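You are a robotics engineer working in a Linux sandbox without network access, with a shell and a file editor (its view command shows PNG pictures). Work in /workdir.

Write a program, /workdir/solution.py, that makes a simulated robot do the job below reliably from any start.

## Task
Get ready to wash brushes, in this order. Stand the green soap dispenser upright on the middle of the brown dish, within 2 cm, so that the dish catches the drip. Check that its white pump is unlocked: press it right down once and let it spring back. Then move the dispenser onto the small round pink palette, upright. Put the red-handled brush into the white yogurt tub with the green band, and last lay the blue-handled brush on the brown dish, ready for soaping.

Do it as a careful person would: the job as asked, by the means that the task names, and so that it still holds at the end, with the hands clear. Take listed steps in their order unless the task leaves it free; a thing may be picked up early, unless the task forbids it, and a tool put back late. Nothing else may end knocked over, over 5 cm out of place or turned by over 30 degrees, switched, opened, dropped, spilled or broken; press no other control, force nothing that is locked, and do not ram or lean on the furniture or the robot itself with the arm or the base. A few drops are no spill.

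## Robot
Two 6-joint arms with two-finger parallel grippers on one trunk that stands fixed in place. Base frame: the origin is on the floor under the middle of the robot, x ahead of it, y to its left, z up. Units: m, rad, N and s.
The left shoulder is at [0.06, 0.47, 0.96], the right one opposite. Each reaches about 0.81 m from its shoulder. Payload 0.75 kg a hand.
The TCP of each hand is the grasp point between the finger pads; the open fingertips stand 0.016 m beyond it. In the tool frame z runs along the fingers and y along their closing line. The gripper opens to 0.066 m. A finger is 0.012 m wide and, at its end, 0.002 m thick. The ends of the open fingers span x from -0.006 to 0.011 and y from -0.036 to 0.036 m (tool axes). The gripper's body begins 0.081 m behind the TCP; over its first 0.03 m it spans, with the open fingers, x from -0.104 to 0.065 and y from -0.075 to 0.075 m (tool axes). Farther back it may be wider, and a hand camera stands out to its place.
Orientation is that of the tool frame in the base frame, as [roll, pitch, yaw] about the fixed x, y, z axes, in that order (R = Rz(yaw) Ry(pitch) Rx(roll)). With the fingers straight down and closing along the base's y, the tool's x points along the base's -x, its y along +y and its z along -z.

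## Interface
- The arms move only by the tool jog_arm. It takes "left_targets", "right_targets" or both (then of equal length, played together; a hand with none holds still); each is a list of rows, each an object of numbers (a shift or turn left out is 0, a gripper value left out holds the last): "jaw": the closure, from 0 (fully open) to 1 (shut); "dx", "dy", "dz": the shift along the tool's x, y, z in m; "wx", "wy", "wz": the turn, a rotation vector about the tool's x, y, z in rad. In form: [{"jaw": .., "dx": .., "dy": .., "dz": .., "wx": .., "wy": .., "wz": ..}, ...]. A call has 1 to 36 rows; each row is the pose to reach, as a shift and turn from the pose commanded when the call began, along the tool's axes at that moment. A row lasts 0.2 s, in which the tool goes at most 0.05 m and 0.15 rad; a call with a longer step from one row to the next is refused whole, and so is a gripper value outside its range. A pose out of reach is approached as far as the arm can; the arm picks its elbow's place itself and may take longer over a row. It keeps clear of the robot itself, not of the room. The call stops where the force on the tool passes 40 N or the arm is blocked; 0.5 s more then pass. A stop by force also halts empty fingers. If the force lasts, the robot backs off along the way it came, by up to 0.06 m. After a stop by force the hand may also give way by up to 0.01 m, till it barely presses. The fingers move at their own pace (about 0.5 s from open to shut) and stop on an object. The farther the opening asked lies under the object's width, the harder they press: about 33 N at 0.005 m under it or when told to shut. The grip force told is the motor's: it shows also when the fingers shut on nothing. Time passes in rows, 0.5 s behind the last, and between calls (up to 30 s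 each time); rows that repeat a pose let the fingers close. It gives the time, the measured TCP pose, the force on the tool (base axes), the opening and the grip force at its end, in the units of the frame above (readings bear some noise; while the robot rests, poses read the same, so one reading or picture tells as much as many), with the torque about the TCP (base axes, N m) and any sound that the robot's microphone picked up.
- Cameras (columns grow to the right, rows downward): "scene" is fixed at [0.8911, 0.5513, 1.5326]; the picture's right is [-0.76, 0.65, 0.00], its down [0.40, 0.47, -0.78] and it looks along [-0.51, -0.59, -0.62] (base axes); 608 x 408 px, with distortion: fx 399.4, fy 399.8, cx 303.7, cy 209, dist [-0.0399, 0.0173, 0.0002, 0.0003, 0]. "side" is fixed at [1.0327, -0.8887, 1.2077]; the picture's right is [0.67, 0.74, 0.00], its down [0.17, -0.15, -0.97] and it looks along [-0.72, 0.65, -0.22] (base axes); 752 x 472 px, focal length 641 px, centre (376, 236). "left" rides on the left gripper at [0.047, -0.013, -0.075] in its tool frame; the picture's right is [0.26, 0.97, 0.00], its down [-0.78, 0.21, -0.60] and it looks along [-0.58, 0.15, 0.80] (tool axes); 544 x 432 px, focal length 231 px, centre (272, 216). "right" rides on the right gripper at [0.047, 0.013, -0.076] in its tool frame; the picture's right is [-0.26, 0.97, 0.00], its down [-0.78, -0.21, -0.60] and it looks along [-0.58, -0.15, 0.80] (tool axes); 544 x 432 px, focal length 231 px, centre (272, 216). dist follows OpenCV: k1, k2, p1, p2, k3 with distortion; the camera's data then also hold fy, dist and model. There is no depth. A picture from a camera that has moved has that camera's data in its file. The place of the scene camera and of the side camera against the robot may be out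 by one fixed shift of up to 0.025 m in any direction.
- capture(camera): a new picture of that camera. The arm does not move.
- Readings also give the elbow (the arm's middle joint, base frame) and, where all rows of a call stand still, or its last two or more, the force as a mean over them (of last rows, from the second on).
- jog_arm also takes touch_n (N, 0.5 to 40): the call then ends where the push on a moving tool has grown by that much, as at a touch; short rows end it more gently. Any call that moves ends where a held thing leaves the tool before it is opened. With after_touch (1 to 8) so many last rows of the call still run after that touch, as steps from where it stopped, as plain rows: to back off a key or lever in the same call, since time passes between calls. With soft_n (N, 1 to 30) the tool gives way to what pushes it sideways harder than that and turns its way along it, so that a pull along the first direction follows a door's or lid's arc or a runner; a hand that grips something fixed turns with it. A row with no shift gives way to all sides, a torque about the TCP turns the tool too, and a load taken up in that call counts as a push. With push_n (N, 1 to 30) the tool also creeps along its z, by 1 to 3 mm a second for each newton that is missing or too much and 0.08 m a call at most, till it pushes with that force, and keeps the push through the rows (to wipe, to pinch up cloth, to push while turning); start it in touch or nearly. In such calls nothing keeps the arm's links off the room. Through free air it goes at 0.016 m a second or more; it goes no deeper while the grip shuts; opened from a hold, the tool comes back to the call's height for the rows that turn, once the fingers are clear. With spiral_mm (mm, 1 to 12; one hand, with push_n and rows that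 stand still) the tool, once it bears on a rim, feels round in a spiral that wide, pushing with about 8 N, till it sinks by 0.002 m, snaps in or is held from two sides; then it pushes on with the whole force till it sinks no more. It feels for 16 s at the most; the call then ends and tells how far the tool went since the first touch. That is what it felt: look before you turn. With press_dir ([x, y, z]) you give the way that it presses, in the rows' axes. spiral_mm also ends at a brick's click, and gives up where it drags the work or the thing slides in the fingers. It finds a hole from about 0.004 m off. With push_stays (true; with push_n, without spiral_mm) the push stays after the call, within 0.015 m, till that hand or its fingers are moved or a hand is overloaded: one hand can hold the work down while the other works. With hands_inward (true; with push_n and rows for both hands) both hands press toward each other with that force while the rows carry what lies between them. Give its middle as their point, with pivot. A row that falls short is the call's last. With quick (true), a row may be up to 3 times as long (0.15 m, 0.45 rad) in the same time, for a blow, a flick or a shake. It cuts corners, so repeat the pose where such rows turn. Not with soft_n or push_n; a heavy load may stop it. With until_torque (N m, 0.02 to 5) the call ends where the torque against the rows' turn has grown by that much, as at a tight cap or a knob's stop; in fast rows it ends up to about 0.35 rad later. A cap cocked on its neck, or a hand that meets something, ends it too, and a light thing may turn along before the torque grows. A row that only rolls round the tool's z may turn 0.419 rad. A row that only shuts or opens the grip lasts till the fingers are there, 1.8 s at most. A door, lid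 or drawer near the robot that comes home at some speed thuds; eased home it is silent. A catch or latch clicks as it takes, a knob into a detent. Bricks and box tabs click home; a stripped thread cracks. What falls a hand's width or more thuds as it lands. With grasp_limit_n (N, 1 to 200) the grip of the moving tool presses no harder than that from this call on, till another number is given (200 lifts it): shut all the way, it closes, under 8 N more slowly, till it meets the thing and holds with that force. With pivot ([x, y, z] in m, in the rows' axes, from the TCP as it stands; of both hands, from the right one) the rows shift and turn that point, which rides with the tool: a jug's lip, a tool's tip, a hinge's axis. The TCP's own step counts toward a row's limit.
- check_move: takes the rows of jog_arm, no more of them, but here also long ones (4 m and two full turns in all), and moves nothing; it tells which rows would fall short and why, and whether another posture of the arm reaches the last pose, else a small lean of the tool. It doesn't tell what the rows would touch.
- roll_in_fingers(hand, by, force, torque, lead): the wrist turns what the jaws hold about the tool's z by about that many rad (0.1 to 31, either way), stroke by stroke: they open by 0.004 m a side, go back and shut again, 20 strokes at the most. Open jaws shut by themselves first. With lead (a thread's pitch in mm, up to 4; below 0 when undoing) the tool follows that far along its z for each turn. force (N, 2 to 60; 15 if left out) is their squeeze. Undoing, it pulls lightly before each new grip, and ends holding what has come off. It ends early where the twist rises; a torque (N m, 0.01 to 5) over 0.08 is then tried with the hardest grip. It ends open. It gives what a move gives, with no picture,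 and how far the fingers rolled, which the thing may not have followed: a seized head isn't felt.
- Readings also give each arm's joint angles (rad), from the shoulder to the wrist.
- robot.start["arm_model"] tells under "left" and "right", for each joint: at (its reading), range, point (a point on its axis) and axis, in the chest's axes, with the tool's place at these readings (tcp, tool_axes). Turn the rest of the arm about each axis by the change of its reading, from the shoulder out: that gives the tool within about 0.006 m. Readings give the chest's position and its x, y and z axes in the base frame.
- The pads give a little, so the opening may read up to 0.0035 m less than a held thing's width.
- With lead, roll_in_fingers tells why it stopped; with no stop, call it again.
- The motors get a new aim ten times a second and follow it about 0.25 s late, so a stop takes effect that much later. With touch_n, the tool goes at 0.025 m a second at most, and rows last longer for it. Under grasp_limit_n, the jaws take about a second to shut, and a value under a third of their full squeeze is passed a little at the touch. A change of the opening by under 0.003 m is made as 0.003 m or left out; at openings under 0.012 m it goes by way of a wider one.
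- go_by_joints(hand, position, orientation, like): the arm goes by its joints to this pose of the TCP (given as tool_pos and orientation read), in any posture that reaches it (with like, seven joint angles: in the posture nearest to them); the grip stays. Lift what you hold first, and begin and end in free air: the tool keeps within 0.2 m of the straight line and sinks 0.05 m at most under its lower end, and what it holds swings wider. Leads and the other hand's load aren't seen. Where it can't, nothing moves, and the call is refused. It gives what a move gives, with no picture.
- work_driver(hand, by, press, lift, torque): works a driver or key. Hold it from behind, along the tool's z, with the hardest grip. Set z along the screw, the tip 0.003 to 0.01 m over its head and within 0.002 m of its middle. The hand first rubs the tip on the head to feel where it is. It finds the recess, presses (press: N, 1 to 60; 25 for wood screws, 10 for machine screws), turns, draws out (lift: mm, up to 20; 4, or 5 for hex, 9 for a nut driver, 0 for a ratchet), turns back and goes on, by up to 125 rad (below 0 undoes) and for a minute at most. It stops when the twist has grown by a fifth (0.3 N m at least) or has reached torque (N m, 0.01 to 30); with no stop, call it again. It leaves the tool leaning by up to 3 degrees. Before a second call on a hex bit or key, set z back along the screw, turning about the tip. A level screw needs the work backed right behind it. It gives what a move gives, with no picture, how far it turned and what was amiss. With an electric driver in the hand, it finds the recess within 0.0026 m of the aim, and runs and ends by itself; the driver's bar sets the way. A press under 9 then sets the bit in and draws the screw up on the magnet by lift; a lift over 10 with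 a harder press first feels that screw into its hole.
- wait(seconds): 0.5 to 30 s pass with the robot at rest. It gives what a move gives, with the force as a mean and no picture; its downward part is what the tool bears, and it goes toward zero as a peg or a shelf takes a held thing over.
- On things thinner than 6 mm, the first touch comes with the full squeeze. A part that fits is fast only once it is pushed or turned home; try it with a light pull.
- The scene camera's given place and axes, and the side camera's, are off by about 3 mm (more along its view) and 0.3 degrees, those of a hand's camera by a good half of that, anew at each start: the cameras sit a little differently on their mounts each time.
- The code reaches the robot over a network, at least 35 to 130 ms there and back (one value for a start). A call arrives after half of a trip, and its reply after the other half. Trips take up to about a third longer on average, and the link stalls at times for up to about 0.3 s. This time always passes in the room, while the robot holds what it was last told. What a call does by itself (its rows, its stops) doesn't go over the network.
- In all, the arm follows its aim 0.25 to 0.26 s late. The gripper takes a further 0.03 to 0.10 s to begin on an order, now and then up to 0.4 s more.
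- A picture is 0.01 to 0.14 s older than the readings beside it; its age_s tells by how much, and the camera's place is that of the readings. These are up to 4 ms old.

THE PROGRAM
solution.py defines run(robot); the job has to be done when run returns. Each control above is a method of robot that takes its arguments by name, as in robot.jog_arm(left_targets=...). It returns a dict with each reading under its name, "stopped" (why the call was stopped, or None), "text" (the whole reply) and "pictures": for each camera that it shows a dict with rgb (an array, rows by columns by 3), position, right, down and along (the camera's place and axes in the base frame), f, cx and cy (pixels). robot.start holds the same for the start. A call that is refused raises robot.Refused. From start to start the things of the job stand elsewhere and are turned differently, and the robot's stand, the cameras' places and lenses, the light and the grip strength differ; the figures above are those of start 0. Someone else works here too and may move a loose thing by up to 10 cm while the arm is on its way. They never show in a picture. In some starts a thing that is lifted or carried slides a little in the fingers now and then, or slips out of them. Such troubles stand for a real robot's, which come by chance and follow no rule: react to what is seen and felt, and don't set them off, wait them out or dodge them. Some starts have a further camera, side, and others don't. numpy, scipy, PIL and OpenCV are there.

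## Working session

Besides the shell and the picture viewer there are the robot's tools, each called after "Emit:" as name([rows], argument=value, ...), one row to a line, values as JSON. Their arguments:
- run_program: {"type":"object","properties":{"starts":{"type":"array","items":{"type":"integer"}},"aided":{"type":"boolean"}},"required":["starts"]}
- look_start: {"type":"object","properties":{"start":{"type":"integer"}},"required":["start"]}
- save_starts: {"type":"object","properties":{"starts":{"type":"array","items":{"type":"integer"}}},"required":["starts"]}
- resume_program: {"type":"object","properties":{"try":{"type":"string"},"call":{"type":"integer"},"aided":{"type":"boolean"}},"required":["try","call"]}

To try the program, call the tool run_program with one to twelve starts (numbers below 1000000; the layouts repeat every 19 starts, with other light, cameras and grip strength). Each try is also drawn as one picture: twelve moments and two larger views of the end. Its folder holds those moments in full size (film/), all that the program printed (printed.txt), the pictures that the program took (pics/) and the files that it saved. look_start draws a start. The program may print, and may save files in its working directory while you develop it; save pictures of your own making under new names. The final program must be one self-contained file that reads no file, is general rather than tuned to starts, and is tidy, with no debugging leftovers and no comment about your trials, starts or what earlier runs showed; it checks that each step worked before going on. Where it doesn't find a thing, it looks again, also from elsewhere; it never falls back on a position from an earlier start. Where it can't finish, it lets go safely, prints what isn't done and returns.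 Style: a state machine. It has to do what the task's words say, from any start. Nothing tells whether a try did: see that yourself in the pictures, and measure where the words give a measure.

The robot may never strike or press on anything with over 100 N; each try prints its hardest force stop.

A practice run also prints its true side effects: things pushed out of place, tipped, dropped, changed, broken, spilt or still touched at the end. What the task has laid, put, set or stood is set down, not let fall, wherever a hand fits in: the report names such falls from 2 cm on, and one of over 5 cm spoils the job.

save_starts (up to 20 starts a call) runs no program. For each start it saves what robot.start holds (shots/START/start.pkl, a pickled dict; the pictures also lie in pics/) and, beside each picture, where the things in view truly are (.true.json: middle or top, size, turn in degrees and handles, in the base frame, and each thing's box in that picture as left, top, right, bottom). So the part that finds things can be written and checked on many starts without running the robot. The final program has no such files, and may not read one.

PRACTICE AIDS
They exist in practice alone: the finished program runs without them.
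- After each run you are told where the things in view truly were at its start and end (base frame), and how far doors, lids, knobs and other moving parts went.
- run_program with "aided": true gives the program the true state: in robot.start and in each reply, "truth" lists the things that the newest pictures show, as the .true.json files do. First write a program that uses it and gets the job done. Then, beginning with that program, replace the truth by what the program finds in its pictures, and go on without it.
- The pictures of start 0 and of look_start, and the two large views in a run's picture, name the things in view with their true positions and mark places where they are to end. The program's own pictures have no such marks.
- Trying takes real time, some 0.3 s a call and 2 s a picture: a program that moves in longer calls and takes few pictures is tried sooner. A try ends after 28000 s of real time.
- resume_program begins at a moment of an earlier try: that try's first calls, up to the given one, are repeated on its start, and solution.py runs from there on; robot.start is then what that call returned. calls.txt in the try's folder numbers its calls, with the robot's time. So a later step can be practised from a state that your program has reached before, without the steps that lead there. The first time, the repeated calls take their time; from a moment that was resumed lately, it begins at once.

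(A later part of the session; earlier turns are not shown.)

```bash
cd /workdir/dev; cat parts/p1_geom.py parts/p2_view.py
```

```text
"""Get ready to wash brushes.

The arms and cameras are first calibrated against the speckles of the table top. A state machine then
looks at the things, plans each move with models of them and of the arms, and checks each step's result.
Poses are 4x4 matrices in the base frame; units are m, rad and N.
"""
import collections
import contextlib
import enum
import functools
import itertools

import cv2
import numpy as np
from scipy import ndimage
from scipy.spatial.distance import cdist
from scipy.spatial.transform import Rotation

HANDS = ('left', 'right')
OTHER = {'left': 'right', 'right': 'left'}
TABLE_Z = 0.78                                  # nominal: the calibration takes up the difference
AREA = (0.2, 1.0, -0.65, 0.65)                  # x and y limits of the part of the table that is looked at
CELL = 0.01                                     # maps of the table have one entry for each of CELLS
CELLS = np.moveaxis(np.mgrid[AREA[0]:AREA[1]:CELL, AREA[2]:AREA[3]:CELL, TABLE_Z:TABLE_Z + 1][..., 0], 0, -1)
UP = np.array([0.0, 0.0, 1.0])
DEG = np.pi / 180


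class Setback(Exception):
    """A step did not work; it can be tried again after a new look."""


class ForceStop(Setback):
    """A move was stopped by the force reading."""


# ---------------------------------------------------------------- geometry

def rot_x(a):
    c, s = np.cos(a), np.sin(a)
    return np.array([[1, 0, 0], [0, c, -s], [0, s, c]])


def rot_y(a):
    c, s = np.cos(a), np.sin(a)
    return np.array([[c, 0, s], [0, 1, 0], [-s, 0, c]])


def rot_z(a):
    c, s = np.cos(a), np.sin(a)
    return np.array([[c, -s, 0], [s, c, 0], [0, 0, 1]])


def rot_of(vector):
    return cv2.Rodrigues(np.array(vector, float))[0]


def vector_of(rotation):
    return cv2.Rodrigues(np.ascontiguousarray(rotation))[0].ravel()


def pose(rotation=np.eye(3), place=(0, 0, 0)):
    out = np.eye(4)
    out[:3, :3], out[:3, 3] = rotation, place
    return out


def inverse(frame):
    return pose(frame[:3, :3].T, -frame[:3, :3].T @ frame[:3, 3])


def apply(frame, points):
    return np.asarray(points) @ frame[:3, :3].T + frame[:3, 3]


def shifted(frame, shift):
    return pose(frame[:3, :3], frame[:3, 3] + shift)


def nudged(frame, step):
    """The frame after a shift and a turn about its own origin, both in base axes."""
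    return pose(rot_of(step[3:]) @ frame[:3, :3], frame[:3, 3] + step[:3])


def gap(start, end):
    """The step that nudges one frame onto another."""
    return np.concatenate([end[:3, 3] - start[:3, 3], vector_of(end[:3, :3] @ start[:3, :3].T)])


def norm(vectors):
    return np.linalg.norm(vectors, axis=-1)


def heading(vector):
    return np.arctan2(vector[1], vector[0])


def apart(start, end, lever):
    """How far two frames differ, a turn counting by what it moves at the end of a lever."""
    return norm(gap(start, end) * np.repeat([1, lever], 3))


def around(count):
    return np.linspace(0, 2 * np.pi, count, endpoint=False)


def ramp(value, zero, one):
    return np.clip((value - zero) / (one - zero), 0, 1)


def look_up(grid, points):
    """The entries of a flat or solid map of the table at points."""
    index = np.round((points - CELLS[0, 0]) / CELL).astype(int)[..., :grid.ndim]
    return grid[tuple(np.moveaxis(np.clip(index, 0, np.array(grid.shape) - 1), -1, 0))]


def pointing(yaw, pitch, roll=0.0):
    """Tool axes with the fingers toward yaw and pitched down, the hand camera on the under side."""
    return rot_z(yaw) @ rot_y(np.pi / 2 + pitch) @ rot_z(roll)


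# ---------------------------------------------------------------- kinematics

class Kinematics:
    """One arm. Its joints: waist, upper arm from upright, elbow bend, forearm roll, wrist bend, wrist roll."""

    LOW = np.array([-3.0, -1.55, 0.12, -2.95, 0.12, -3.02])
    HIGH = np.array([3.0, 1.385, 2.8, 2.95, 2.16, 3.02])
    # Expected size of the errors: joint zeros, sag under the links' weight, shoulder place, camera mount.
    ERROR_SIZE = np.array([0.035] * 6 + [0.002] * 3 + [0.004] * 3 + [0.002] * 3 + [0.003] * 3)

    def __init__(self, model, chest):
        points = np.array(model['point'])
        self.shoulder = points[1] + chest
        self.upper, self.fore = norm(points[3] - points[1]), norm(points[5] - points[3])
        self.hand = norm(np.array(model['tcp']) - points[5])
        self.errors = np.zeros(len(self.ERROR_SIZE))

    def chain(self, q):
        """Elbow, wrist and tool frame of an ideal arm."""
        waist = rot_z(q[0])
        forearm = waist @ rot_y(q[1] + q[2])
        elbow = self.shoulder + self.upper * waist @ [np.sin(q[1]), 0, np.cos(q[1])]
        wrist = elbow + self.fore * forearm[:, 2]
        axes = forearm @ rot_z(q[3]) @ rot_y(q[4]) @ rot_z(q[5])
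        return elbow, wrist, pose(axes, wrist + self.hand * axes[:, 2])

    def ideal_joints(self, tool, flipped=False):
        """Joints of an ideal arm for a tool frame; the elbow is straight where it is out of reach."""
        wrist = tool[:3, 3] - self.hand * tool[:3, 2] - self.shoulder
        waist = heading(wrist)
        bend = np.arccos(min(1, (wrist @ wrist - self.upper ** 2 - self.fore ** 2) / (2 * self.upper * self.fore)))
        lean = (np.arctan2(np.hypot(wrist[0], wrist[1]), wrist[2])
                - np.arctan2(self.fore * np.sin(bend), self.upper + self.fore * np.cos(bend)))
        rest = (rot_z(waist) @ rot_y(lean + bend)).T @ tool[:3, :3]
        sign = -1 if flipped else 1
        return np.array([waist, lean, bend, heading(sign * rest[:, 2]), sign * np.arccos(min(1, rest[2, 2])),
                         np.arctan2(sign * rest[2, 1], -sign * rest[2, 0])])

    @staticmethod
    def loads(q):
        """Rough torques of the links' weight on shoulder, elbow and wrist."""
        s, c = np.sin(q[1] + q[2]), np.cos(q[1] + q[2])
        elbow = 4.2 * s + 0.9 * (s * np.cos(q[4]) + c * np.cos(q[3]) * np.sin(q[4]))
        return elbow + 7.0 * np.sin(q[1]), elbow, 0.9 * (s * np.cos(q[3]) * np.cos(q[4]) + c * np.sin(q[4]))

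    def _joint_errors(self, q, errors):
        out = errors[:6].copy()
        out[[1, 2, 4]] += errors[6:9] * self.loads(q)
        return out

    def tool(self, q, errors=None):
        """Where the tool truly is when the joints read q."""
        errors = self.errors if errors is None else errors
        return shifted(self.chain(q + self._joint_errors(q, errors))[2], errors[9:12])

    def joints(self, tool):
        """The joint readings that truly bring the tool to this frame."""
        q = self.ideal_joints(shifted(tool, -self.errors[9:12]))
        return q - self._joint_errors(q - self.errors[:6], self.errors) if q[2] > 0 else q

    def margins(self, q):
        """How far each joint is inside its usable range."""
        return np.minimum(q - self.LOW, self.HIGH - q)

    def track(self, tools, reserve=0.0):
        """The joints for a row of tool frames, or None if the arm cannot pass smoothly through them."""
        path = []
        for tool in tools:
            q = self.joints(tool)
            if (self.margins(q) < (reserve if path else -0.1)).any() or path and np.abs(q - path[-1]).max() > 0.5:
                return None
            path.append(q)

    def line(self, start, end, reserve=0.0):
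        step, count = gap(start, end), int(apart(start, end, 0.2) / 0.02) + 2
        return self.track((nudged(start, step * share) for share in np.linspace(0, 1, count)), reserve)

    def levers(self, q):
        """How fast the tool rises as each joint turns."""
        return (np.array([self.chain(q + d)[2][2, 3] for d in np.eye(6) * 1e-4]) - self.chain(q)[2][2, 3]) / 1e-4

    def body(self, q, width):
        """Spheres (x, y, z, radius) that enclose the arm and its hand."""
        tool, hand = self.tool(q), hand_spheres(round(width, 3))
        elbow, wrist, _ = self.chain(q + self.errors[:6])
        links = np.vstack([np.linspace(wrist, elbow, 8), np.linspace(elbow, self.shoulder, 6)[1:-1]])
        return np.vstack([np.c_[apply(tool, hand[:, :3]), hand[:, 3]], np.c_[links, np.full(len(links), 0.05)]])


OPENING = 0.066
CAMERA = np.array([0.047, 0, -0.075])
FINGERTIP = np.array([0.008, 0, 0.016])         # the corner on the camera's side, in tool axes
FINGER_END = (-0.006, 0.011)                    # the span of a fingertip in x, at its widest
# Sections of a finger from its root to its tip: z, least x, greatest x, thickness.
FINGER = np.array([(-.081, -.03, .026, .04), (-.055, -.031, .024, .03), (-.03, -.024, .018, .02), (.016, -.006, .007, .002)])


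def finger_points(side, width, levels):
    sections = np.transpose([np.interp(levels, FINGER[:, 0], column) for column in FINGER.T])
    return np.array([(x, side * (width / 2 + y), z) for z, least, greatest, thickness in sections
                     for x in (least, greatest) for y in (0, thickness)])


@functools.lru_cache(None)
def hand_spheres(width):
    fingers = np.vstack([finger_points(side, width, np.linspace(-0.07, FINGERTIP[2], 9)) for side in (1, -1)])
    rail = [(x, y, -.101, .026) for x in (-.018, .018) for y in np.linspace(-.056, .056, 5)]
    rest = [(0, 0, -.145, .052), (0, 0, -.175, .05), (-.075, 0, -.115, .041), (.05, .013, -.086, .021), (.05, -.013, -.086, .021)]
    return np.vstack([np.c_[fingers, np.full(len(fingers), 0.002)], rail, rest])


# ---------------------------------------------------------------- pictures

def colour_maps(rgb):
    """For each colour of interest, how well each pixel matches it (0 to 1)."""
    hue, sat, val = cv2.split(cv2.cvtColor(rgb / np.float32(255), cv2.COLOR_RGB2HSV))

    def tint(low, high, soft):
        return ramp(np.abs((hue - (low + high) / 2 + 180) % 360 - 180), (high - low) / 2 + soft, (high - low) / 2)

    lit = ramp(val, 0.10, 0.18)
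    return {
        'green': tint(90, 165, 20) * ramp(sat, 0.25, 0.42) * lit,
        'olive': tint(62, 165, 10) * ramp(sat, 0.25, 0.42) * ramp(val, 0.70, 0.58) * lit,
        'pink': tint(295, 345, 10) * ramp(sat, 0.15, 0.30) * ramp(val, 0.25, 0.35),
        'red': tint(-12, 10, 9) * ramp(sat, 0.42, 0.58) * ramp(val, 0.25, 0.35),
        'blue': tint(205, 240, 15) * ramp(sat, 0.25, 0.42) * ramp(val, 0.18, 0.28),
        'brown': tint(3, 26, 7) * ramp(sat, 0.12, 0.22) * ramp(sat, 0.82, 0.70) * ramp(val, 0.18, 0.28),
        'white': ramp(sat, 0.30, 0.18) * ramp(val, 0.30, 0.42),
        'grey': ramp(sat, 0.30, 0.18),
        'wood': tint(36, 60, 5) * ramp(sat, 0.15, 0.28) * ramp(val, 0.25, 0.38),
        'dull': ramp(val, 0.75, 0.62) * ramp(sat, 0.42, 0.32),
        'robot': ramp(val, 0.40, 0.30) * ramp(sat * val, 0.12, 0.07),
    }


class View:
    """A picture and the camera's pose for it (axes: right, down, along)."""

    def __init__(self, camera, picture, arm=None):
        self.camera, self.q = camera, arm and arm.q
        self.rgb = cv2.GaussianBlur(np.asarray(picture['rgb'], np.float32), (0, 0), 0.6)
        self.colours = colour_maps(self.rgb)
        self.focal = np.array([picture['f'], picture.get('fy', picture['f'])])
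        self.centre = np.array([picture['cx'], picture['cy']]) - 0.5
        self.distortion = np.array(picture.get('dist', np.zeros(5)), float)
        axes = np.column_stack([picture['right'], picture['down'], picture['along']])
        self.frame = pose(Rotation.from_matrix(axes).as_matrix(), picture['position'])
        self.mount = inverse(arm.read_tool()) @ self.frame if arm else self.frame
        for side in (1, -1) if arm else ():
            finger = apply(arm.read_tool(), finger_points(side, arm.width, FINGER[:, 0]))
            cv2.fillConvexPoly(self.colours['robot'], cv2.convexHull(self.project(finger).astype(np.int32)), 1.0)

    def mask_arms(self, bodies):
        """Count what is dull and grey within the arms' spheres as robot, too."""
        cover = np.zeros_like(self.colours['robot'])
        for *centre, radius in np.vstack(bodies):
            depth = (centre - self.frame[:3, 3]) @ self.frame[:3, 2]
            if depth > radius + 0.03:
                cv2.circle(cover, self.project(centre).astype(int).tolist(), int(1.2 * radius * self.focal[0] / depth), 1.0, -1)
        self.colours['robot'] = np.maximum(self.colours['robot'], cover * self.colours['dull'])

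    def _distort(self, x, y):
        k1, k2, p1, p2, k3 = self.distortion
        r = np.minimum(x * x + y * y, 3.0)
        gain = 1 + r * (k1 + r * (k2 + r * k3))
        return np.stack([x * gain + 2 * p1 * x * y + p2 * (r + 2 * x * x),
                         y * gain + 2 * p2 * x * y + p1 * (r + 2 * y * y)], -1)

    def project(self, points):
        local = (points - self.frame[:3, 3]) @ self.frame[:3, :3]
        flat = np.clip(local[..., :2] / np.maximum(local[..., 2:], 1e-4), -8, 8)
        if self.distortion.any():
            flat = self._distort(flat[..., 0], flat[..., 1])
        return flat * self.focal + self.centre

    def rays(self, pixels):
        """Directions of pixels in the camera's own axes."""
        seen = flat = (pixels - self.centre) / self.focal
        for _ in range(6):
            flat = flat + seen - self._distort(flat[..., 0], flat[..., 1])
        return np.concatenate([flat, np.ones_like(flat[..., :1])], -1)

    def at_height(self, rays, z):
        directions = rays @ self.frame[:3, :3].T
        return self.frame[:3, 3] + directions * (z - self.frame[2, 3]) / np.minimum(directions[..., 2:], -1e-4)

    def shows(self, pixels):
        rows, columns = self.rgb.shape[:2]
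        return ((pixels > 1) & (pixels < [columns - 2, rows - 2])).all(-1)

    @staticmethod
    def sample(image, pixels):
        """The image's values at a two-dimensional array of pixels."""
        return cv2.remap(image, pixels.astype(np.float32), None, cv2.INTER_LINEAR, borderMode=cv2.BORDER_REPLICATE)

    def bare_table(self):
        """A mask of the pixels that show the table top, speckles included."""
        wood = (cv2.blur(self.colours['wood'] * (1 - self.colours['robot']), (5, 5)) > 0.6).astype(np.uint8)
        return cv2.morphologyEx(wood, cv2.MORPH_CLOSE, np.ones((5, 5), np.uint8))


# ---------------------------------------------------------------- calibration

class Calibration:
    """Finds the errors of the arms and cameras that make all pictures of the table top agree."""

    CELL = 0.002
    PATCH = 14
    MOST_VIEWS = 12
    SCENE_ERROR_SIZE = np.array([0.015] * 3 + [0.004] * 3)
    HEIGHT_ERROR_SIZE = 0.01
    PLAY = np.array([0.0004] * 3 + [0.0007] * 3)        # what the arm's model may miss in a single picture

    def __init__(self, kinematics):
        self.kinematics = kinematics
        self.scene_error = np.zeros(6)
        self.views, self.textures, self.plays, self.ties = [], [], [], []
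        x, y = np.meshgrid(np.arange(*AREA[:2], self.CELL), np.arange(*AREA[2:], self.CELL), indexing='ij')
        self.grid = np.dstack([x, y, np.full_like(x, TABLE_Z)])
        size = len(Kinematics.ERROR_SIZE)
        self.slots = {'scene': slice(0, 6), 'left': slice(6, 6 + size), 'right': slice(6 + size, 6 + 2 * size)}
        spread = np.diag(np.r_[self.SCENE_ERROR_SIZE, Kinematics.ERROR_SIZE, Kinematics.ERROR_SIZE] ** 2)
        heights = [2, 6 + 11, 6 + size + 11]
        spread[np.ix_(heights, heights)] += self.HEIGHT_ERROR_SIZE ** 2
        self.prior = np.linalg.inv(spread)

    def _errors(self, camera):
        return self.scene_error if camera == 'scene' else self.kinematics[camera].errors

    def camera_frame(self, view, errors=None):
        errors = self._errors(view.camera) if errors is None else errors
        if view.camera == 'scene':
            return nudged(view.mount, errors)
        return self.kinematics[view.camera].tool(view.q, errors) @ nudged(view.mount, errors[12:])

    def count(self, camera):
        return sum(view.camera == camera for view in self.views)

    def place(self, view, learn):
        """Set a picture's true pose. Pictures from a new posture of an arm also refine the calibration."""
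        same = [old for old in self.views if old.camera == view.camera]
        if same and view.camera == 'scene':
            view.frame = same[0].frame
        elif learn and len(same) < self.MOST_VIEWS and all(np.abs(old.q - view.q).max() > 0.15 for old in same):
            self.add(view)
        else:
            view.frame = self.camera_frame(view)

    def _texture(self, view):
        """The fine pattern of the table from above, where it is valid, each cell's pixel, and the pose used."""
        pixels = view.project(self.grid)
        offset = self.grid - view.frame[:3, 3]
        footprint = (offset @ view.frame[:3, 2]) ** 2 / view.focal[0] / (view.frame[2, 3] - TABLE_Z)
        bare = view.sample(cv2.erode(view.bare_table(), np.ones((5, 5), np.uint8)), pixels) > 0
        valid = (bare & view.shows(pixels) & (footprint < 0.008)).astype(np.float32)
        image = np.log(view.sample(view.rgb, pixels) + 40) * valid[..., None]
        fine, coarse = (cv2.GaussianBlur(image, (0, 0), s) / (cv2.GaussianBlur(valid, (0, 0), s)[..., None] + 1e-4)
                        for s in (0.7, 3.0))
        detail = (fine - coarse) * valid[..., None]
        power, axes = np.linalg.eigh(detail.reshape(-1, 3).T @ detail.reshape(-1, 3) / (valid.sum() + 1))
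        detail = detail @ (axes / np.sqrt(power + 0.02 * power.max() + 1e-8) @ axes.T)
        return np.tanh(detail / 2).astype(np.float32), valid, pixels.astype(np.float32), view.frame

    def _old_texture(self, index):
        if norm(gap(self.textures[index][3], self.views[index].frame)) > 0.002:
            self.textures[index] = self._texture(self.views[index])
        return self.textures[index]

    def _match(self, new, old, reach):
        """Pairs of pixels that show the same spot of the table."""
        half, rim = self.PATCH, self.PATCH + reach
        cover = np.minimum(*(cv2.blur(texture[1], (2 * half + 1,) * 2) for texture in (new, old)))
        padded = cv2.copyMakeBorder(old[0], rim, rim, rim, rim, cv2.BORDER_CONSTANT)
        energy = np.sqrt(cv2.blur((padded ** 2).sum(2), (2 * half + 1,) * 2) + 0.04) * (2 * half + 1)
        cells = (np.argwhere(cover[half:-half:half, half:-half:half] > 0.65) + 1) * half
        here, there = [], []
        for i, j in cells[::len(cells) // 200 + 1]:
            patch = new[0][i - half:i + half + 1, j - half:j + half + 1]
            score = cv2.matchTemplate(padded[i:i + 2 * rim + 1, j:j + 2 * rim + 1], patch, cv2.TM_CCORR)
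            score /= energy[i + half:, j + half:][:2 * reach + 1, :2 * reach + 1] * (np.linalg.norm(patch) + 1e-6)
            a, b = np.unravel_index(score.argmax(), score.shape)
            if score[a, b] > 0.3 and 0 < a < 2 * reach and 0 < b < 2 * reach:
                peak = [0.5 * (s[0] - s[2]) / (s[0] + s[2] - 2 * s[1] - 1e-9)
                        for s in (score[a, b - 1:b + 2], score[a - 1:a + 2, b])]
                here.append((j, i))
                there.append((j + b - reach + peak[0], i + a - reach + peak[1]))
        if len(here) < 14:
            return None
        here, there = np.float32(here), np.float32(there)
        good = cv2.findHomography(here, there, cv2.RANSAC, 0.7 + reach / 40)[1].ravel() > 0
        if good.sum() < max(14, 0.25 * len(here)):
            return None
        return View.sample(new[2], here[None, good])[0], View.sample(old[2], there[None, good])[0]

    def add(self, view):
        """Tie a picture to the earlier ones and fit all errors anew. Tells whether it could be tied."""
        view.frame = self.camera_frame(view)
        index, settled = len(self.views), len(self.ties)
        reaches = (45, 6, 4) if self.count(view.camera) == 0 else (20, 4) if self.count(view.camera) < 4 else (5,)
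        self.views.append(view)
        self.plays.append(np.zeros(6))
        for reach in reaches:
            texture = self._texture(view)
            overlaps = [(texture[1] * old[1]).sum() for old in self.textures]
            matches = [(k, self._match(texture, self._old_texture(k), reach)) for k in np.argsort(overlaps)[::-1][:4]]
            ties = [(index, view.rays(m[0]), k, self.views[k].rays(m[1])) for k, m in matches if m is not None]
            if not ties:
                break
            self.ties[settled:] = ties
            self._solve()
        if ties or index == 0:
            self.textures.append(texture)
            return True
        del self.views[index:], self.plays[index:], self.ties[settled:]
        self._solve()
        view.frame = self.camera_frame(view)
        return False

    def _spots(self, index, rays):
        """Where rays meet the table, how that changes with the camera's pose, and how uncertain it is."""
        view = self.views[index]
        spots = view.at_height(rays, TABLE_Z)
        arm = spots - view.frame[:3, 3]
        flatten = np.eye(3)[:2] - arm[:, :2, None] / arm[:, 2, None, None] * UP
        change = np.concatenate([flatten, np.cross(arm[:, None], flatten)], -1)
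        per_pixel = flatten @ view.frame[:3, :2] * (arm @ view.frame[:3, 2] / view.focal[0])[:, None, None]
        return spots[:, :2], change, per_pixel @ per_pixel.transpose(0, 2, 1) * 0.3 ** 2 + np.eye(2) * 0.0002 ** 2

    def _solve(self):
        shared, count = len(self.prior), len(self.views)
        prior = np.diag(np.r_[np.zeros(shared), np.tile(self.PLAY ** -2.0, count)])
        prior[:shared, :shared] = self.prior
        for tolerance in (300, 30, 3, 2):
            to_poses = np.hstack([np.zeros((6 * count, shared)), np.eye(6 * count)])
            for k, view in enumerate(self.views):
                errors, frame = self._errors(view.camera), self.camera_frame(view)
                to_poses[6 * k:6 * k + 6, self.slots[view.camera]] = np.transpose(
                    [gap(frame, self.camera_frame(view, errors + d)) / 1e-3 for d in np.eye(len(errors)) * 1e-3])
            normal, pull = np.zeros((6 * count, 6 * count)), np.zeros(6 * count)
            for a, rays_a, b, rays_b in self.ties:
                spots_a, change_a, spread_a = self._spots(a, rays_a)
                spots_b, change_b, spread_b = self._spots(b, rays_b)
                whiten = np.linalg.inv(np.linalg.cholesky(spread_a + spread_b))
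                miss = (whiten @ (spots_a - spots_b)[..., None])[..., 0]
                weight = (1 + (norm(miss) / tolerance) ** 2) ** -0.5
                rows = (whiten @ np.concatenate([change_a, -change_b], -1) * weight[:, None, None]).reshape(-1, 12)
                at = np.r_[6 * a:6 * a + 6, 6 * b:6 * b + 6]
                normal[np.ix_(at, at)] += rows.T @ rows
                pull[at] += rows.T @ (miss * weight[:, None]).ravel()
            state = np.concatenate([self._errors(camera) for camera in self.slots] + self.plays)
            state -= np.linalg.solve(to_poses.T @ normal @ to_poses + prior, to_poses.T @ pull + prior @ state)
            for camera, slot in self.slots.items():
                self._errors(camera)[:] = state[slot]
            self.plays = list(state[shared:].reshape(-1, 6))
            for view, play in zip(self.views, self.plays):
                view.frame = nudged(self.camera_frame(view), play)
```

```bash
cd /workdir/dev; cat parts/p4_things.py
```

```text
# ---------------------------------------------------------------- models of the things

def rings(*levels, count=40, power=2.0):
    """Points on level rings, each given as (height, radius) or (height, radius in x, radius in y)."""
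    x, y = (np.sign(t) * np.abs(t) ** (2 / power) for t in (np.cos(around(count)), np.sin(around(count))))
    return np.vstack([np.c_[level[1] * x, level[-1] * y, np.full(count, level[0])] for level in levels])


def rod(*sections, power=2.0):
    """Points on cross-sections along x, each given as (x, half width, half height)."""
    return rings(*sections, count=16, power=power)[:, [2, 0, 1]]


def outline(parts, frame, view):
    """Points along the visible edges of convex parts: places, pixels, outward normals and the part of each."""
    hulls, found = [], []
    for points, _ in parts:
        points = apply(frame, points)
        points = points[(points - view.frame[:3, 3]) @ view.frame[:3, 2] > 0.015]
        if len(points) < 8:
            return None
        pixels = view.project(points)
        corners = cv2.convexHull(pixels.astype(np.float32), returnPoints=False).ravel()
        corners = np.r_[corners, corners[0]]
        sides = np.diff(pixels[corners], axis=0)
        normals = sides[:, ::-1] * [1, -1] / (norm(sides)[:, None] + 1e-9)
        hulls.append((pixels[corners[:-1]], normals, norm(points.mean(0) - view.frame[:3, 3])))
        lengths = np.r_[0, np.cumsum(norm(sides))]
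        count = int(np.clip(lengths[-1] / 2.5, 8, 110))
        at = np.interp((np.arange(count) + 0.5) / count * lengths[-1], lengths, np.arange(len(lengths)))
        side = np.minimum(at.astype(int), len(sides) - 1)
        share = (at - side)[:, None]
        found.append((points[corners[side]] * (1 - share) + points[corners[side + 1]] * share, normals[side]))
    places, normals = (np.vstack(column) for column in zip(*found))
    owner = np.repeat(np.arange(len(parts)), [len(f[0]) for f in found])
    pixels = view.project(places)
    keep = view.shows(pixels + 3 * normals) & view.shows(pixels - 3 * normals)
    keep &= np.array([bool(colours) for _, colours in parts])[owner]
    for k, (corners, sides, distance) in enumerate(hulls):
        inside = (((pixels + normals)[:, None] - corners) * sides).sum(-1).max(1) < 0
        hides = np.array([j != k and (distance < hulls[j][2] or parts[j][1][:1] == parts[k][1][:1])
                          for j in range(len(parts))])
        keep &= ~(inside & hides[owner])
    return (places[keep], pixels[keep], normals[keep], owner[keep]) if keep.sum() > 5 else None


def find_edges(parts, view, pixels, normals, owner, reach):
    """For each outline point: how far out the picture's edge lies, how sure that is, and if it is clear of the robot."""
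    steps = np.arange(-np.ceil(reach) - 3, np.ceil(reach) + 3.1, 0.5)
    line = pixels[:, None] + steps[:, None] * normals[:, None]
    profile = view.sample(view.rgb, line)
    slope = norm(profile[:, 7:-5] - profile[:, 5:-7])
    match = np.zeros_like(slope)
    for k in np.unique(owner):
        mine = [view.sample(view.colours[colour], line[owner == k]) for colour in parts[k][1]]
        inner = np.array([np.maximum(m[:, 2:-10], m[:, 4:-8]) for m in mine])
        outer = np.array([(m[:, 10:-2] + m[:, 12:]) / 2 for m in mine])
        match[owner == k] = (inner * (1 - outer)).max(0) * (1 - 0.6 * outer.max(0))
    match *= ramp(slope, 4, 12)
    merit = match * slope * np.exp(-0.7 * (steps[6:-6] / reach) ** 2)
    merit[:, 1:-1] *= (slope[:, 1:-1] >= slope[:, :-2]) & (slope[:, 1:-1] >= slope[:, 2:])
    best, rows = merit[:, 1:-1].argmax(1) + 1, np.arange(len(merit))
    before, peak, after = (slope[rows, best + k] for k in (-1, 0, 1))
    offsets = steps[6:-6][best] + 0.25 * np.clip((before - after) / (before + after - 2 * peak - 1e-6), -1, 1)
    robot = view.sample(view.colours['robot'], line)
    sure = match[rows, best] * (merit[rows, best] > 0) * (1 - 0.7 * robot[rows, best + 11])
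    return offsets, sure, robot[:, len(steps) // 2 - 3] < 0.5


Fit = collections.namedtuple('Fit', 'frame grade')


def prefer(fit, rival):
    """A fit, unless its rival is clearly better."""
    return rival if rival.grade > fit.grade + 0.08 else fit


class Thing:
    """A thing of the job: its shape for seeing and for keeping clear, and where it was last seen."""

    GOOD_GRADE = 0.62                                   # enough where the thing is expected
    SURE_GRADE = 0.75                                   # needed anywhere else
    SHARP_GRADE = 0.9                                   # needed to correct a known place by a little
    SLID = (0.02, 0.02, 0.001, 0.005, 0.005, 0.2)       # slack of a fit for a thing that rests level
    LOOSE = (0.02, 0.02, 0.006, 0.08, 0.08, 0.2)        # and for one that may lean
    name = ''
    parts = ()                  # convex point sets with their colours; those without any only hide others
    probes = ()                 # for the search: (points, colours, weight[, cap])
    solids = ()                 # upright prisms with round ends: (middle x, half length, radius, bottom, top)
    hollow = None               # (radius, floor) of the room inside
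    wall = None                 # (radius, height) of what hides other things
    rests = (np.eye(4),)        # the ways it may rest on something level
    leanings = ()               # and against something low
    turns = 1                   # how many headings to try in a search

    def __init__(self, others):
        self.others = others
        self.frame, self.seen = None, False
        self.decoys = np.zeros(CELLS.shape[:2], bool)       # where the table itself has the thing's colour

    @property
    def place(self):
        return self.frame[:3, 3]

    def skin(self):
        return np.vstack([rings((z, radius), count=8) + (x, 0, 0) for middle, half, radius, bottom, top in self.solids
                          for x in np.linspace(middle - half, middle + half, int(half / 0.012) + 1)
                          for z in np.linspace(bottom, top, int((top - bottom) / 0.04) + 2)])

    def distance(self, points):
        """From each point to the thing's surface."""
        x, y, z = np.moveaxis(apply(inverse(self.frame), points), -1, 0)
        gaps = np.array([(np.hypot(np.maximum(np.abs(x - middle) - half, 0), y) - radius,
                          np.maximum(bottom - z, z - top)) for middle, half, radius, bottom, top in self.solids])
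        outer = (np.linalg.norm(np.maximum(gaps, 0), axis=1) + np.minimum(gaps.max(1), 0)).min(0)
        if self.hollow:
            return np.maximum(outer, np.minimum(self.hollow[0] - np.hypot(x, y), z - self.hollow[1]))
        return outer

    def hidden(self, points, view):
        """Which points lie behind the wall of another thing."""
        hidden = np.zeros(points.shape[:-1], bool)
        sight = view.frame[:3, 3] - points
        for other in self.others:
            if other is not self and other.wall and other.frame is not None and other.frame[2, 2] > 0.9:
                radius, height = other.wall
                start = points - other.place
                level = sight[..., :2] * np.clip((height - start[..., 2:]) / np.maximum(sight[..., 2:], 1e-4), 0, 1)
                start = start[..., :2]
                nearest = np.clip(-(start * level).sum(-1) / (norm(level) ** 2 + 1e-9), 0, 1)[..., None]
                hidden |= (norm(start + nearest * level) < radius) & (np.maximum(norm(start), norm(start + level)) > radius)
        return hidden

    def visible(self, points, view):
        """The pixels of points, and how far each is in plain sight."""
        pixels = view.project(points)
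        return pixels, (view.shows(pixels) & ~self.hidden(points, view)) * (1 - view.sample(view.colours['robot'], pixels))

    def likeness(self, frames, views, probes=None):
        """For each of many poses, how well the colours in the pictures fit the thing."""
        total = np.zeros(len(frames))
        for points, colours, weight, *cap in probes or self.probes:
            places = points @ frames[:, :3, :3].transpose(0, 2, 1) + frames[:, None, :3, 3]
            matched, seen = 0.0, 0.0
            for view in views:
                pixels, visible = self.visible(places, view)
                match = np.max([view.sample(view.colours[colour], pixels) for colour in colours], axis=0)
                matched, seen = matched + (match * visible).mean(1), seen + visible.mean(1)
            total += np.minimum(weight * matched / np.maximum(seen, 0.5), min(cap, default=1))
        return total

    def fit_outline(self, parts, guess, views, slack, about=None):
        """The pose near a guess that best explains the edges, and the share of the outline that was found.

        slack is how far the pose may shift and turn, in the axes of about or else in the base axes.
        """
        about = pose(place=guess[:3, 3]) if about is None else about
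        motion = np.kron(np.eye(2), about[:3, :3].T)
        motion[:3, 3:] = about[:3, :3].T @ np.cross(np.eye(3), about[:3, 3] - guess[:3, 3]).T
        frame, prior = guess, motion.T @ np.diag(np.asarray(slack) ** -2.0) @ motion
        for reach in (0.014, 0.008, 0.004, 0.002, 0.002):
            normal, pull, found, looked = prior.copy(), prior @ gap(frame, guess), 0.0, 8.0
            for view in views:
                edge = outline(parts, frame, view)
                if edge is None:
                    continue
                places, pixels, normals, owner = edge
                scale = view.focal[0] / np.median((places - view.frame[:3, 3]) @ view.frame[:3, 2])
                span = np.clip(reach * scale, 2.5, 45)
                offsets, sure, shown = find_edges(parts, view, pixels, normals, owner, span)
                shown &= ~self.hidden(places, view)
                by_shift = ((view.project(places + np.eye(3)[:, None] * 1e-4) - pixels) * normals).sum(-1).T / 1e-4
                rows = np.hstack([by_shift, np.cross(places - frame[:3, 3], by_shift)])
                noise = np.hypot(0.5, 0.0005 * scale)
                weight = sure * shown / (1 + (offsets / max(span / 3, noise)) ** 2) / noise ** 2
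                weight *= min(0.5, 15 / (sure[shown].sum() + 1))
                normal += rows.T @ (rows * weight[:, None])
                pull += rows.T @ (offsets * weight)
                found += ((sure > 0.15) & (np.abs(offsets) < 2.5 * noise) & shown).sum()
                looked += shown.sum()
            frame = nudged(frame, np.linalg.solve(normal, pull))
        return frame, found / looked

    def fit(self, guess, views, slack, about=None):
        """The pose near a guess, with a grade for how well it fits (about 1 when well)."""
        frame, share = self.fit_outline(self.parts, guess, views, slack, about)
        return Fit(frame, 0.6 * share + 0.6 * self.likeness(frame[None], views)[0])

    def bed(self, spots):
        """The height of what the thing would rest on at spots of the table."""
        return np.full(len(spots), TABLE_Z)

    def at_rest(self, frame):
        """The nearest pose in which the thing rests level."""
        level = pose(rot_z(heading(frame[:, 0])), np.r_[frame[:2, 3], self.bed(frame[None, :2, 3])])
        return min((level @ rest for rest in self.rests), key=lambda rest: apart(rest, frame, 0.1))

    def fit_resting(self, guess, views):
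        frame, grade = self.fit(self.at_rest(guess), views, self.SLID)
        return Fit(self.at_rest(frame), grade)

    def best_fit(self, frames, views, fit):
        """The best fit from the few of many poses that look most like the thing."""
        scores = np.concatenate([self.likeness(frames[k:k + 5000], views) for k in range(0, len(frames), 5000)] or [[]])
        guesses = []
        for k in np.argsort(-scores)[:600]:
            if len(guesses) < 5 and scores[k] > 0.3 and all(apart(frames[k], guess, 0.05) > 0.025 for guess in guesses):
                guesses.append(frames[k])
        return max((fit(guess, views) for guess in guesses), key=lambda found: found.grade, default=Fit(None, 0))

    def candidates(self, views):
        """Poses on the table at which the thing's main colour shows."""
        spots = np.mgrid[AREA[0] + 0.05:AREA[1] - 0.1:0.008, AREA[2] + 0.05:AREA[3] - 0.05:0.008].reshape(2, -1).T
        spots = np.c_[spots, self.bed(spots)]
        middle, found = self.probes[0][0].mean(0), []
        for rest in (*self.rests, *self.leanings):
            rest = shifted(rest, -apply(rest, middle) * [1, 1, 0])
            frames = np.tile(rest, (len(spots), 1, 1))
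            frames[:, :3, 3] += spots
            key = [(middle[None], self.probes[0][1], 1)] if self.turns > 1 else self.probes[:1]
            likely = spots[self.likeness(frames, views, key) > 0.3]
            for yaw in around(self.turns):
                found.append(np.tile(pose(rot_z(yaw)) @ rest, (len(likely), 1, 1)))
                found[-1][:, :3, 3] += likely
        return np.concatenate(found)

    def search(self, views, within):
        """The best fit within a distance of where the thing was; in doubt, it has not been turned round."""
        frames = self.candidates(views)
        if self.frame is None:
            return self.best_fit(frames, views, self.fit_resting)
        frames = frames[norm(frames[:, :2, 3] - self.place[:2]) < within]
        alike = frames[:, :3, 0] @ self.frame[:3, 0] > 0
        return prefer(*(self.best_fit(frames[chosen], views, self.fit_resting) for chosen in (alike, ~alike)))

    def has_left(self, frame, tolerance=0.015):
        return apart(frame, self.frame, 0.04 if self.turns > 1 else 0) > tolerance

    def adopt(self, fit):
        self.seen = fit.grade >= self.GOOD_GRADE
        if self.seen:
            self.frame = fit.frame

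    def find(self, views, within=0.13):
        """Look for the thing where it was; if that place is in sight and the thing is not surely there, round about."""
        fit, in_sight = Fit(None, 0), True
        if self.frame is not None:
            fit = self.fit_resting(self.frame, views)
            if self.has_left(fit.frame):
                fit = fit if fit.grade >= self.SURE_GRADE else Fit(None, 0)
            elif fit.grade < self.SHARP_GRADE:
                fit = Fit(self.frame, fit.grade)
            points = apply(self.frame, self.probes[0][0])[None]
            in_sight = sum(self.visible(points, view)[1].mean() for view in views) > 0.5
        if fit.grade < self.SURE_GRADE and (in_sight or not self.seen):
            other = self.search(views, within)
            if other.grade >= self.SURE_GRADE:
                fit = prefer(fit, other)
        self.adopt(fit)


Grasp = collections.namedtuple('Grasp', 'tool cost')        # the tool's pose in the frame of the thing


class Load(Thing):
    """A thing that gets carried."""

    SHARP_GRADE = Thing.GOOD_GRADE
    width, opening, weight = 0.0, OPENING, 0.0      # at the grasp; of the fingers before it; in N
    grasps = ()

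    def fills(self, opening):
        """Whether fingers that stop at this opening hold the thing where they should."""
        return -0.006 < opening - self.width < 0.004

    def bed_on(self, base):
        return base.FLOOR

    def bed(self, spots):
        bases = [other for other in self.others if not isinstance(other, Load) and other.frame is not None]
        return super().bed(spots) + sum(self.bed_on(base) * (norm(spots - base.place[:2]) < 0.04) for base in bases)

    def fit_resting(self, guess, views):
        leaning = self.fit(guess, views, self.LOOSE)
        return prefer(super().fit_resting(leaning.frame, views), leaning)

    def find_in_hand(self, views, tool):
        """Look for the thing between the fingers, where it may have slid or swung."""
        fit_held = functools.partial(self.fit, slack=(0.01, 0.002, 0.01, 0.02, 0.15, 0.02), about=tool)
        fit = fit_held(self.frame, views)
        if fit.grade < self.SURE_GRADE:
            hold, slides = inverse(tool) @ self.frame, np.linspace(-0.04, 0.04, 11)
            frames = [tool @ pose(rot_y(swing), (x, 0, z)) @ hold
                      for swing in np.linspace(-1.2, 1.2, 31) for x in slides for z in slides]
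            fit = prefer(fit, self.best_fit(np.array(frames), views, fit_held))
        self.adopt(fit)


class Dish(Thing):
    name = 'brown dish'
    FLOOR, RIM = 0.007, 0.026
    parts = [(rings((.0235, .0647)), ('brown',))]
    probes = [(rings((.023, .054), (.023, .035), count=14), ('brown',), 0.85),
              (rings((.02, .085), count=16), ('brown',), -0.7), (rings((.02, .085), count=16), ('wood',), 0.25)]
    solids = [(0, 0, .065, 0, RIM)]
    hollow = (.052, .016)


class Palette(Thing):
    name = 'pink palette'
    FLOOR = RIM = 0.012
    parts = [(rings((0, .043), (.0115, .05)), ('pink',))]
    probes = [(rings((.01, .044), (.01, .03), count=12), ('pink',), 1), (rings((.01, .065), count=12), ('pink',), -1)]
    solids = [(0, 0, .05, 0, RIM)]


class Tub(Thing):
    name = 'yogurt tub'
    FLOOR, RIM = 0.004, 0.128
    parts = [(rings((.004, .0445), (.022, .0458)), ('olive',)), (rings((.121, .056), (.127, .056)), ('white',)),
             (rings((.024, .049), (.118, .052)), ())]
    probes = [(rings((RIM, .047), (RIM, .03), count=12), ('grey',), 0.7), (rings((RIM, .072), count=16), ('grey',), -0.3),
              (rings((.08, .02), count=6), ('green',), -0.7), (rings((.013, .045), count=24), ('olive',), 1.4, 0.45)]
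    solids = [(0, 0, .056, 0, RIM)]
    hollow = (.046, FLOOR)
    wall = (.054, RIM)


class Dispenser(Load):
    """Its frame stands on the middle of its base, with x along the spout."""

    name = 'soap dispenser'
    COLLAR, TOP, STROKE = 0.1247, 0.165, 0.013
    width, opening, weight = 0.031, OPENING, 3.0
    parts = [(np.vstack([rings((0, .0335, .0205), (.001, .0355, .0225), (.006, .0378, .0246), (.02, .0385, .0253),
                               (.0703, .038, .0249), (.0803, .0358, .0226), power=2.7),
                         rings((.0903, .0283, .0186), power=2.35), rings((.1003, .0186, .0155), (.108, .012))]),
              ('green', 'white')),
             (rings((.105, .012), (.1176, .012), count=24), ('green',)),
             (rings((.1176, width / 2), (.1318, width / 2), count=24), ('white',)),
             (np.array([(x, side * y, z) for z in (.1553, .1633) for side in (1, -1)
                        for x, y in ((-.011, .0065), (-.007, .011), (.0075, .011), (.038, .0045))]), ('white',))]
    probes = [(rings((.08, .028, .016), (.095, .014, .01), count=8), ('green',), 0.55),
              (rings((.015, .03, .017), (.045, .03, .017), count=8), ('green', 'white'), 0.25),
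              (np.array([(0, 0, COLLAR), (0, 0, .16), (.015, 0, .16), (.03, 0, .16)]), ('white',), 0.25),
              (np.array([(-.022, 0, .16), (-.032, 0, .16)]), ('white',), -0.06),
              (rings((.07, .055, .043), count=12), ('green',), -0.15)]
    solids = [(0, .014, .025, 0, .085), (0, .01, .019, .085, .1), (0, 0, .016, .1, .135), (.015, .015, .01, .153, TOP)]
    wall = (.035, .1)
    rests = [np.eye(4)] + [pose(rot_x(side * np.pi / 2), (0, 0, .025)) for side in (1, -1)]
    turns = 24

    def pump_is_up(self, views):
        halfway = self.frame @ pose(place=-self.STROKE / 2 * UP)
        head, _ = self.fit_outline(self.parts[-1:], halfway, views, (0.001, 0.001, 0.01, 0.005, 0.005, 0.1))
        return head[2, 3] > halfway[2, 3] - 0.001

    def grasps(self):
        """By the collar, from every side on which the fingers miss the spout. Level fingers pass under it."""
        return [Grasp(pose(pointing(yaw * DEG, pitch * DEG), self.COLLAR * UP), abs(pitch - 20) / 50 + cost + max(0, abs(yaw) - 90) / 100)
                for pitch, widest, cost in ((0, 165, 1), (10, 105, 0), (20, 90, 0), (30, 75, 0), (42, 60, 0))
                for yaw in [*range(-widest, widest + 1, 15), 180]]


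class Brush(Load):
    """Its frame lies at its middle, with x toward the bristles."""

    SURE_GRADE = 0.88
    HALF, RADIUS = 0.1, 0.006
    width, opening, weight = 0.013, 0.036, 0.0
    solids = [(-.025, .069, .007, -RADIUS, RADIUS), (.075, .013, .013, -RADIUS, RADIUS)]
    rests = [pose(place=(0, 0, RADIUS))]
    leanings = [pose(rot_y(side * 10 * DEG), (0, 0, .023)) for side in (1, -1)]
    turns = 72

    def __init__(self, others, colour):
        def line(start, end, count, y=0.0):
            return np.linspace((start, y, 0), (end, y, 0), count)

        super().__init__(others)
        self.name, self.colour = f'{colour} brush', colour
        self.parts = [(rod((-self.HALF, .0057, .005), (.05, .0073, .0057), power=2.6), (colour,)),
                      (rod((.05, .011, .004), (.071, .0118, .0038), power=8), ('white',))]
        self.probes = [(line(-.092, .042, 12), (colour,), 0.8), (line(.057, .065, 2), ('white',), 0.25),
                       (np.vstack([line(-.09, .04, 6, y) for y in (-.017, .017)]), (colour,), -0.4),
                       (line(.06, .095, 4), (colour,), -0.5), (line(-.13, -.112, 2), (colour,), -0.15)]

    def bed_on(self, base):
        return base.RIM

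    def map_decoys(self, views):
        """Note where else the handle's colour shows, as on a strip of tape."""
        sights = [self.visible(CELLS, view) for view in views]
        votes = sum((view.sample(view.colours[self.colour], pixels) - 0.4) * visible for view, (pixels, visible) in zip(views, sights))
        self.decoys |= ndimage.binary_dilation((votes > 0) & (self.distance(CELLS) > 0.015))

    def fit_resting(self, guess, views):
        """A handle that lies all along in front of decoys is doubted."""
        frame, grade = super().fit_resting(guess, views)
        handle, masked, seen = apply(frame, self.probes[0][0])[None], 0.0, 1e-6
        for view in views:
            pixels, visible = self.visible(handle, view)
            masked += (look_up(self.decoys, view.at_height(view.rays(pixels), TABLE_Z)) * visible).sum()
            seen += visible.sum()
        return Fit(frame, grade - 0.3 * ramp(masked / seen, 0.6, 0.9))

    def grasps(self):
        """Across the handle from above, leaning along it, with the fingertips just short of its under side."""
        found = []
        for x, yaw, pitch in itertools.product((-.087, -.07, -.035, -.015, 0, .025), (0, np.pi), (56, 66, 78, 90, 102)):
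            axes = pointing(yaw, pitch * DEG)
            lowest = min(axes[2] @ (corner, 0, FINGERTIP[2]) for corner in FINGER_END)
            back = (0.001 - self.RADIUS - lowest) / axes[2, 2]
            found.append(Grasp(pose(axes, (x, 0, 0) + back * axes[:, 2]), 150 * x ** 2 + ((pitch - 88) / 35) ** 2))
        return found
```

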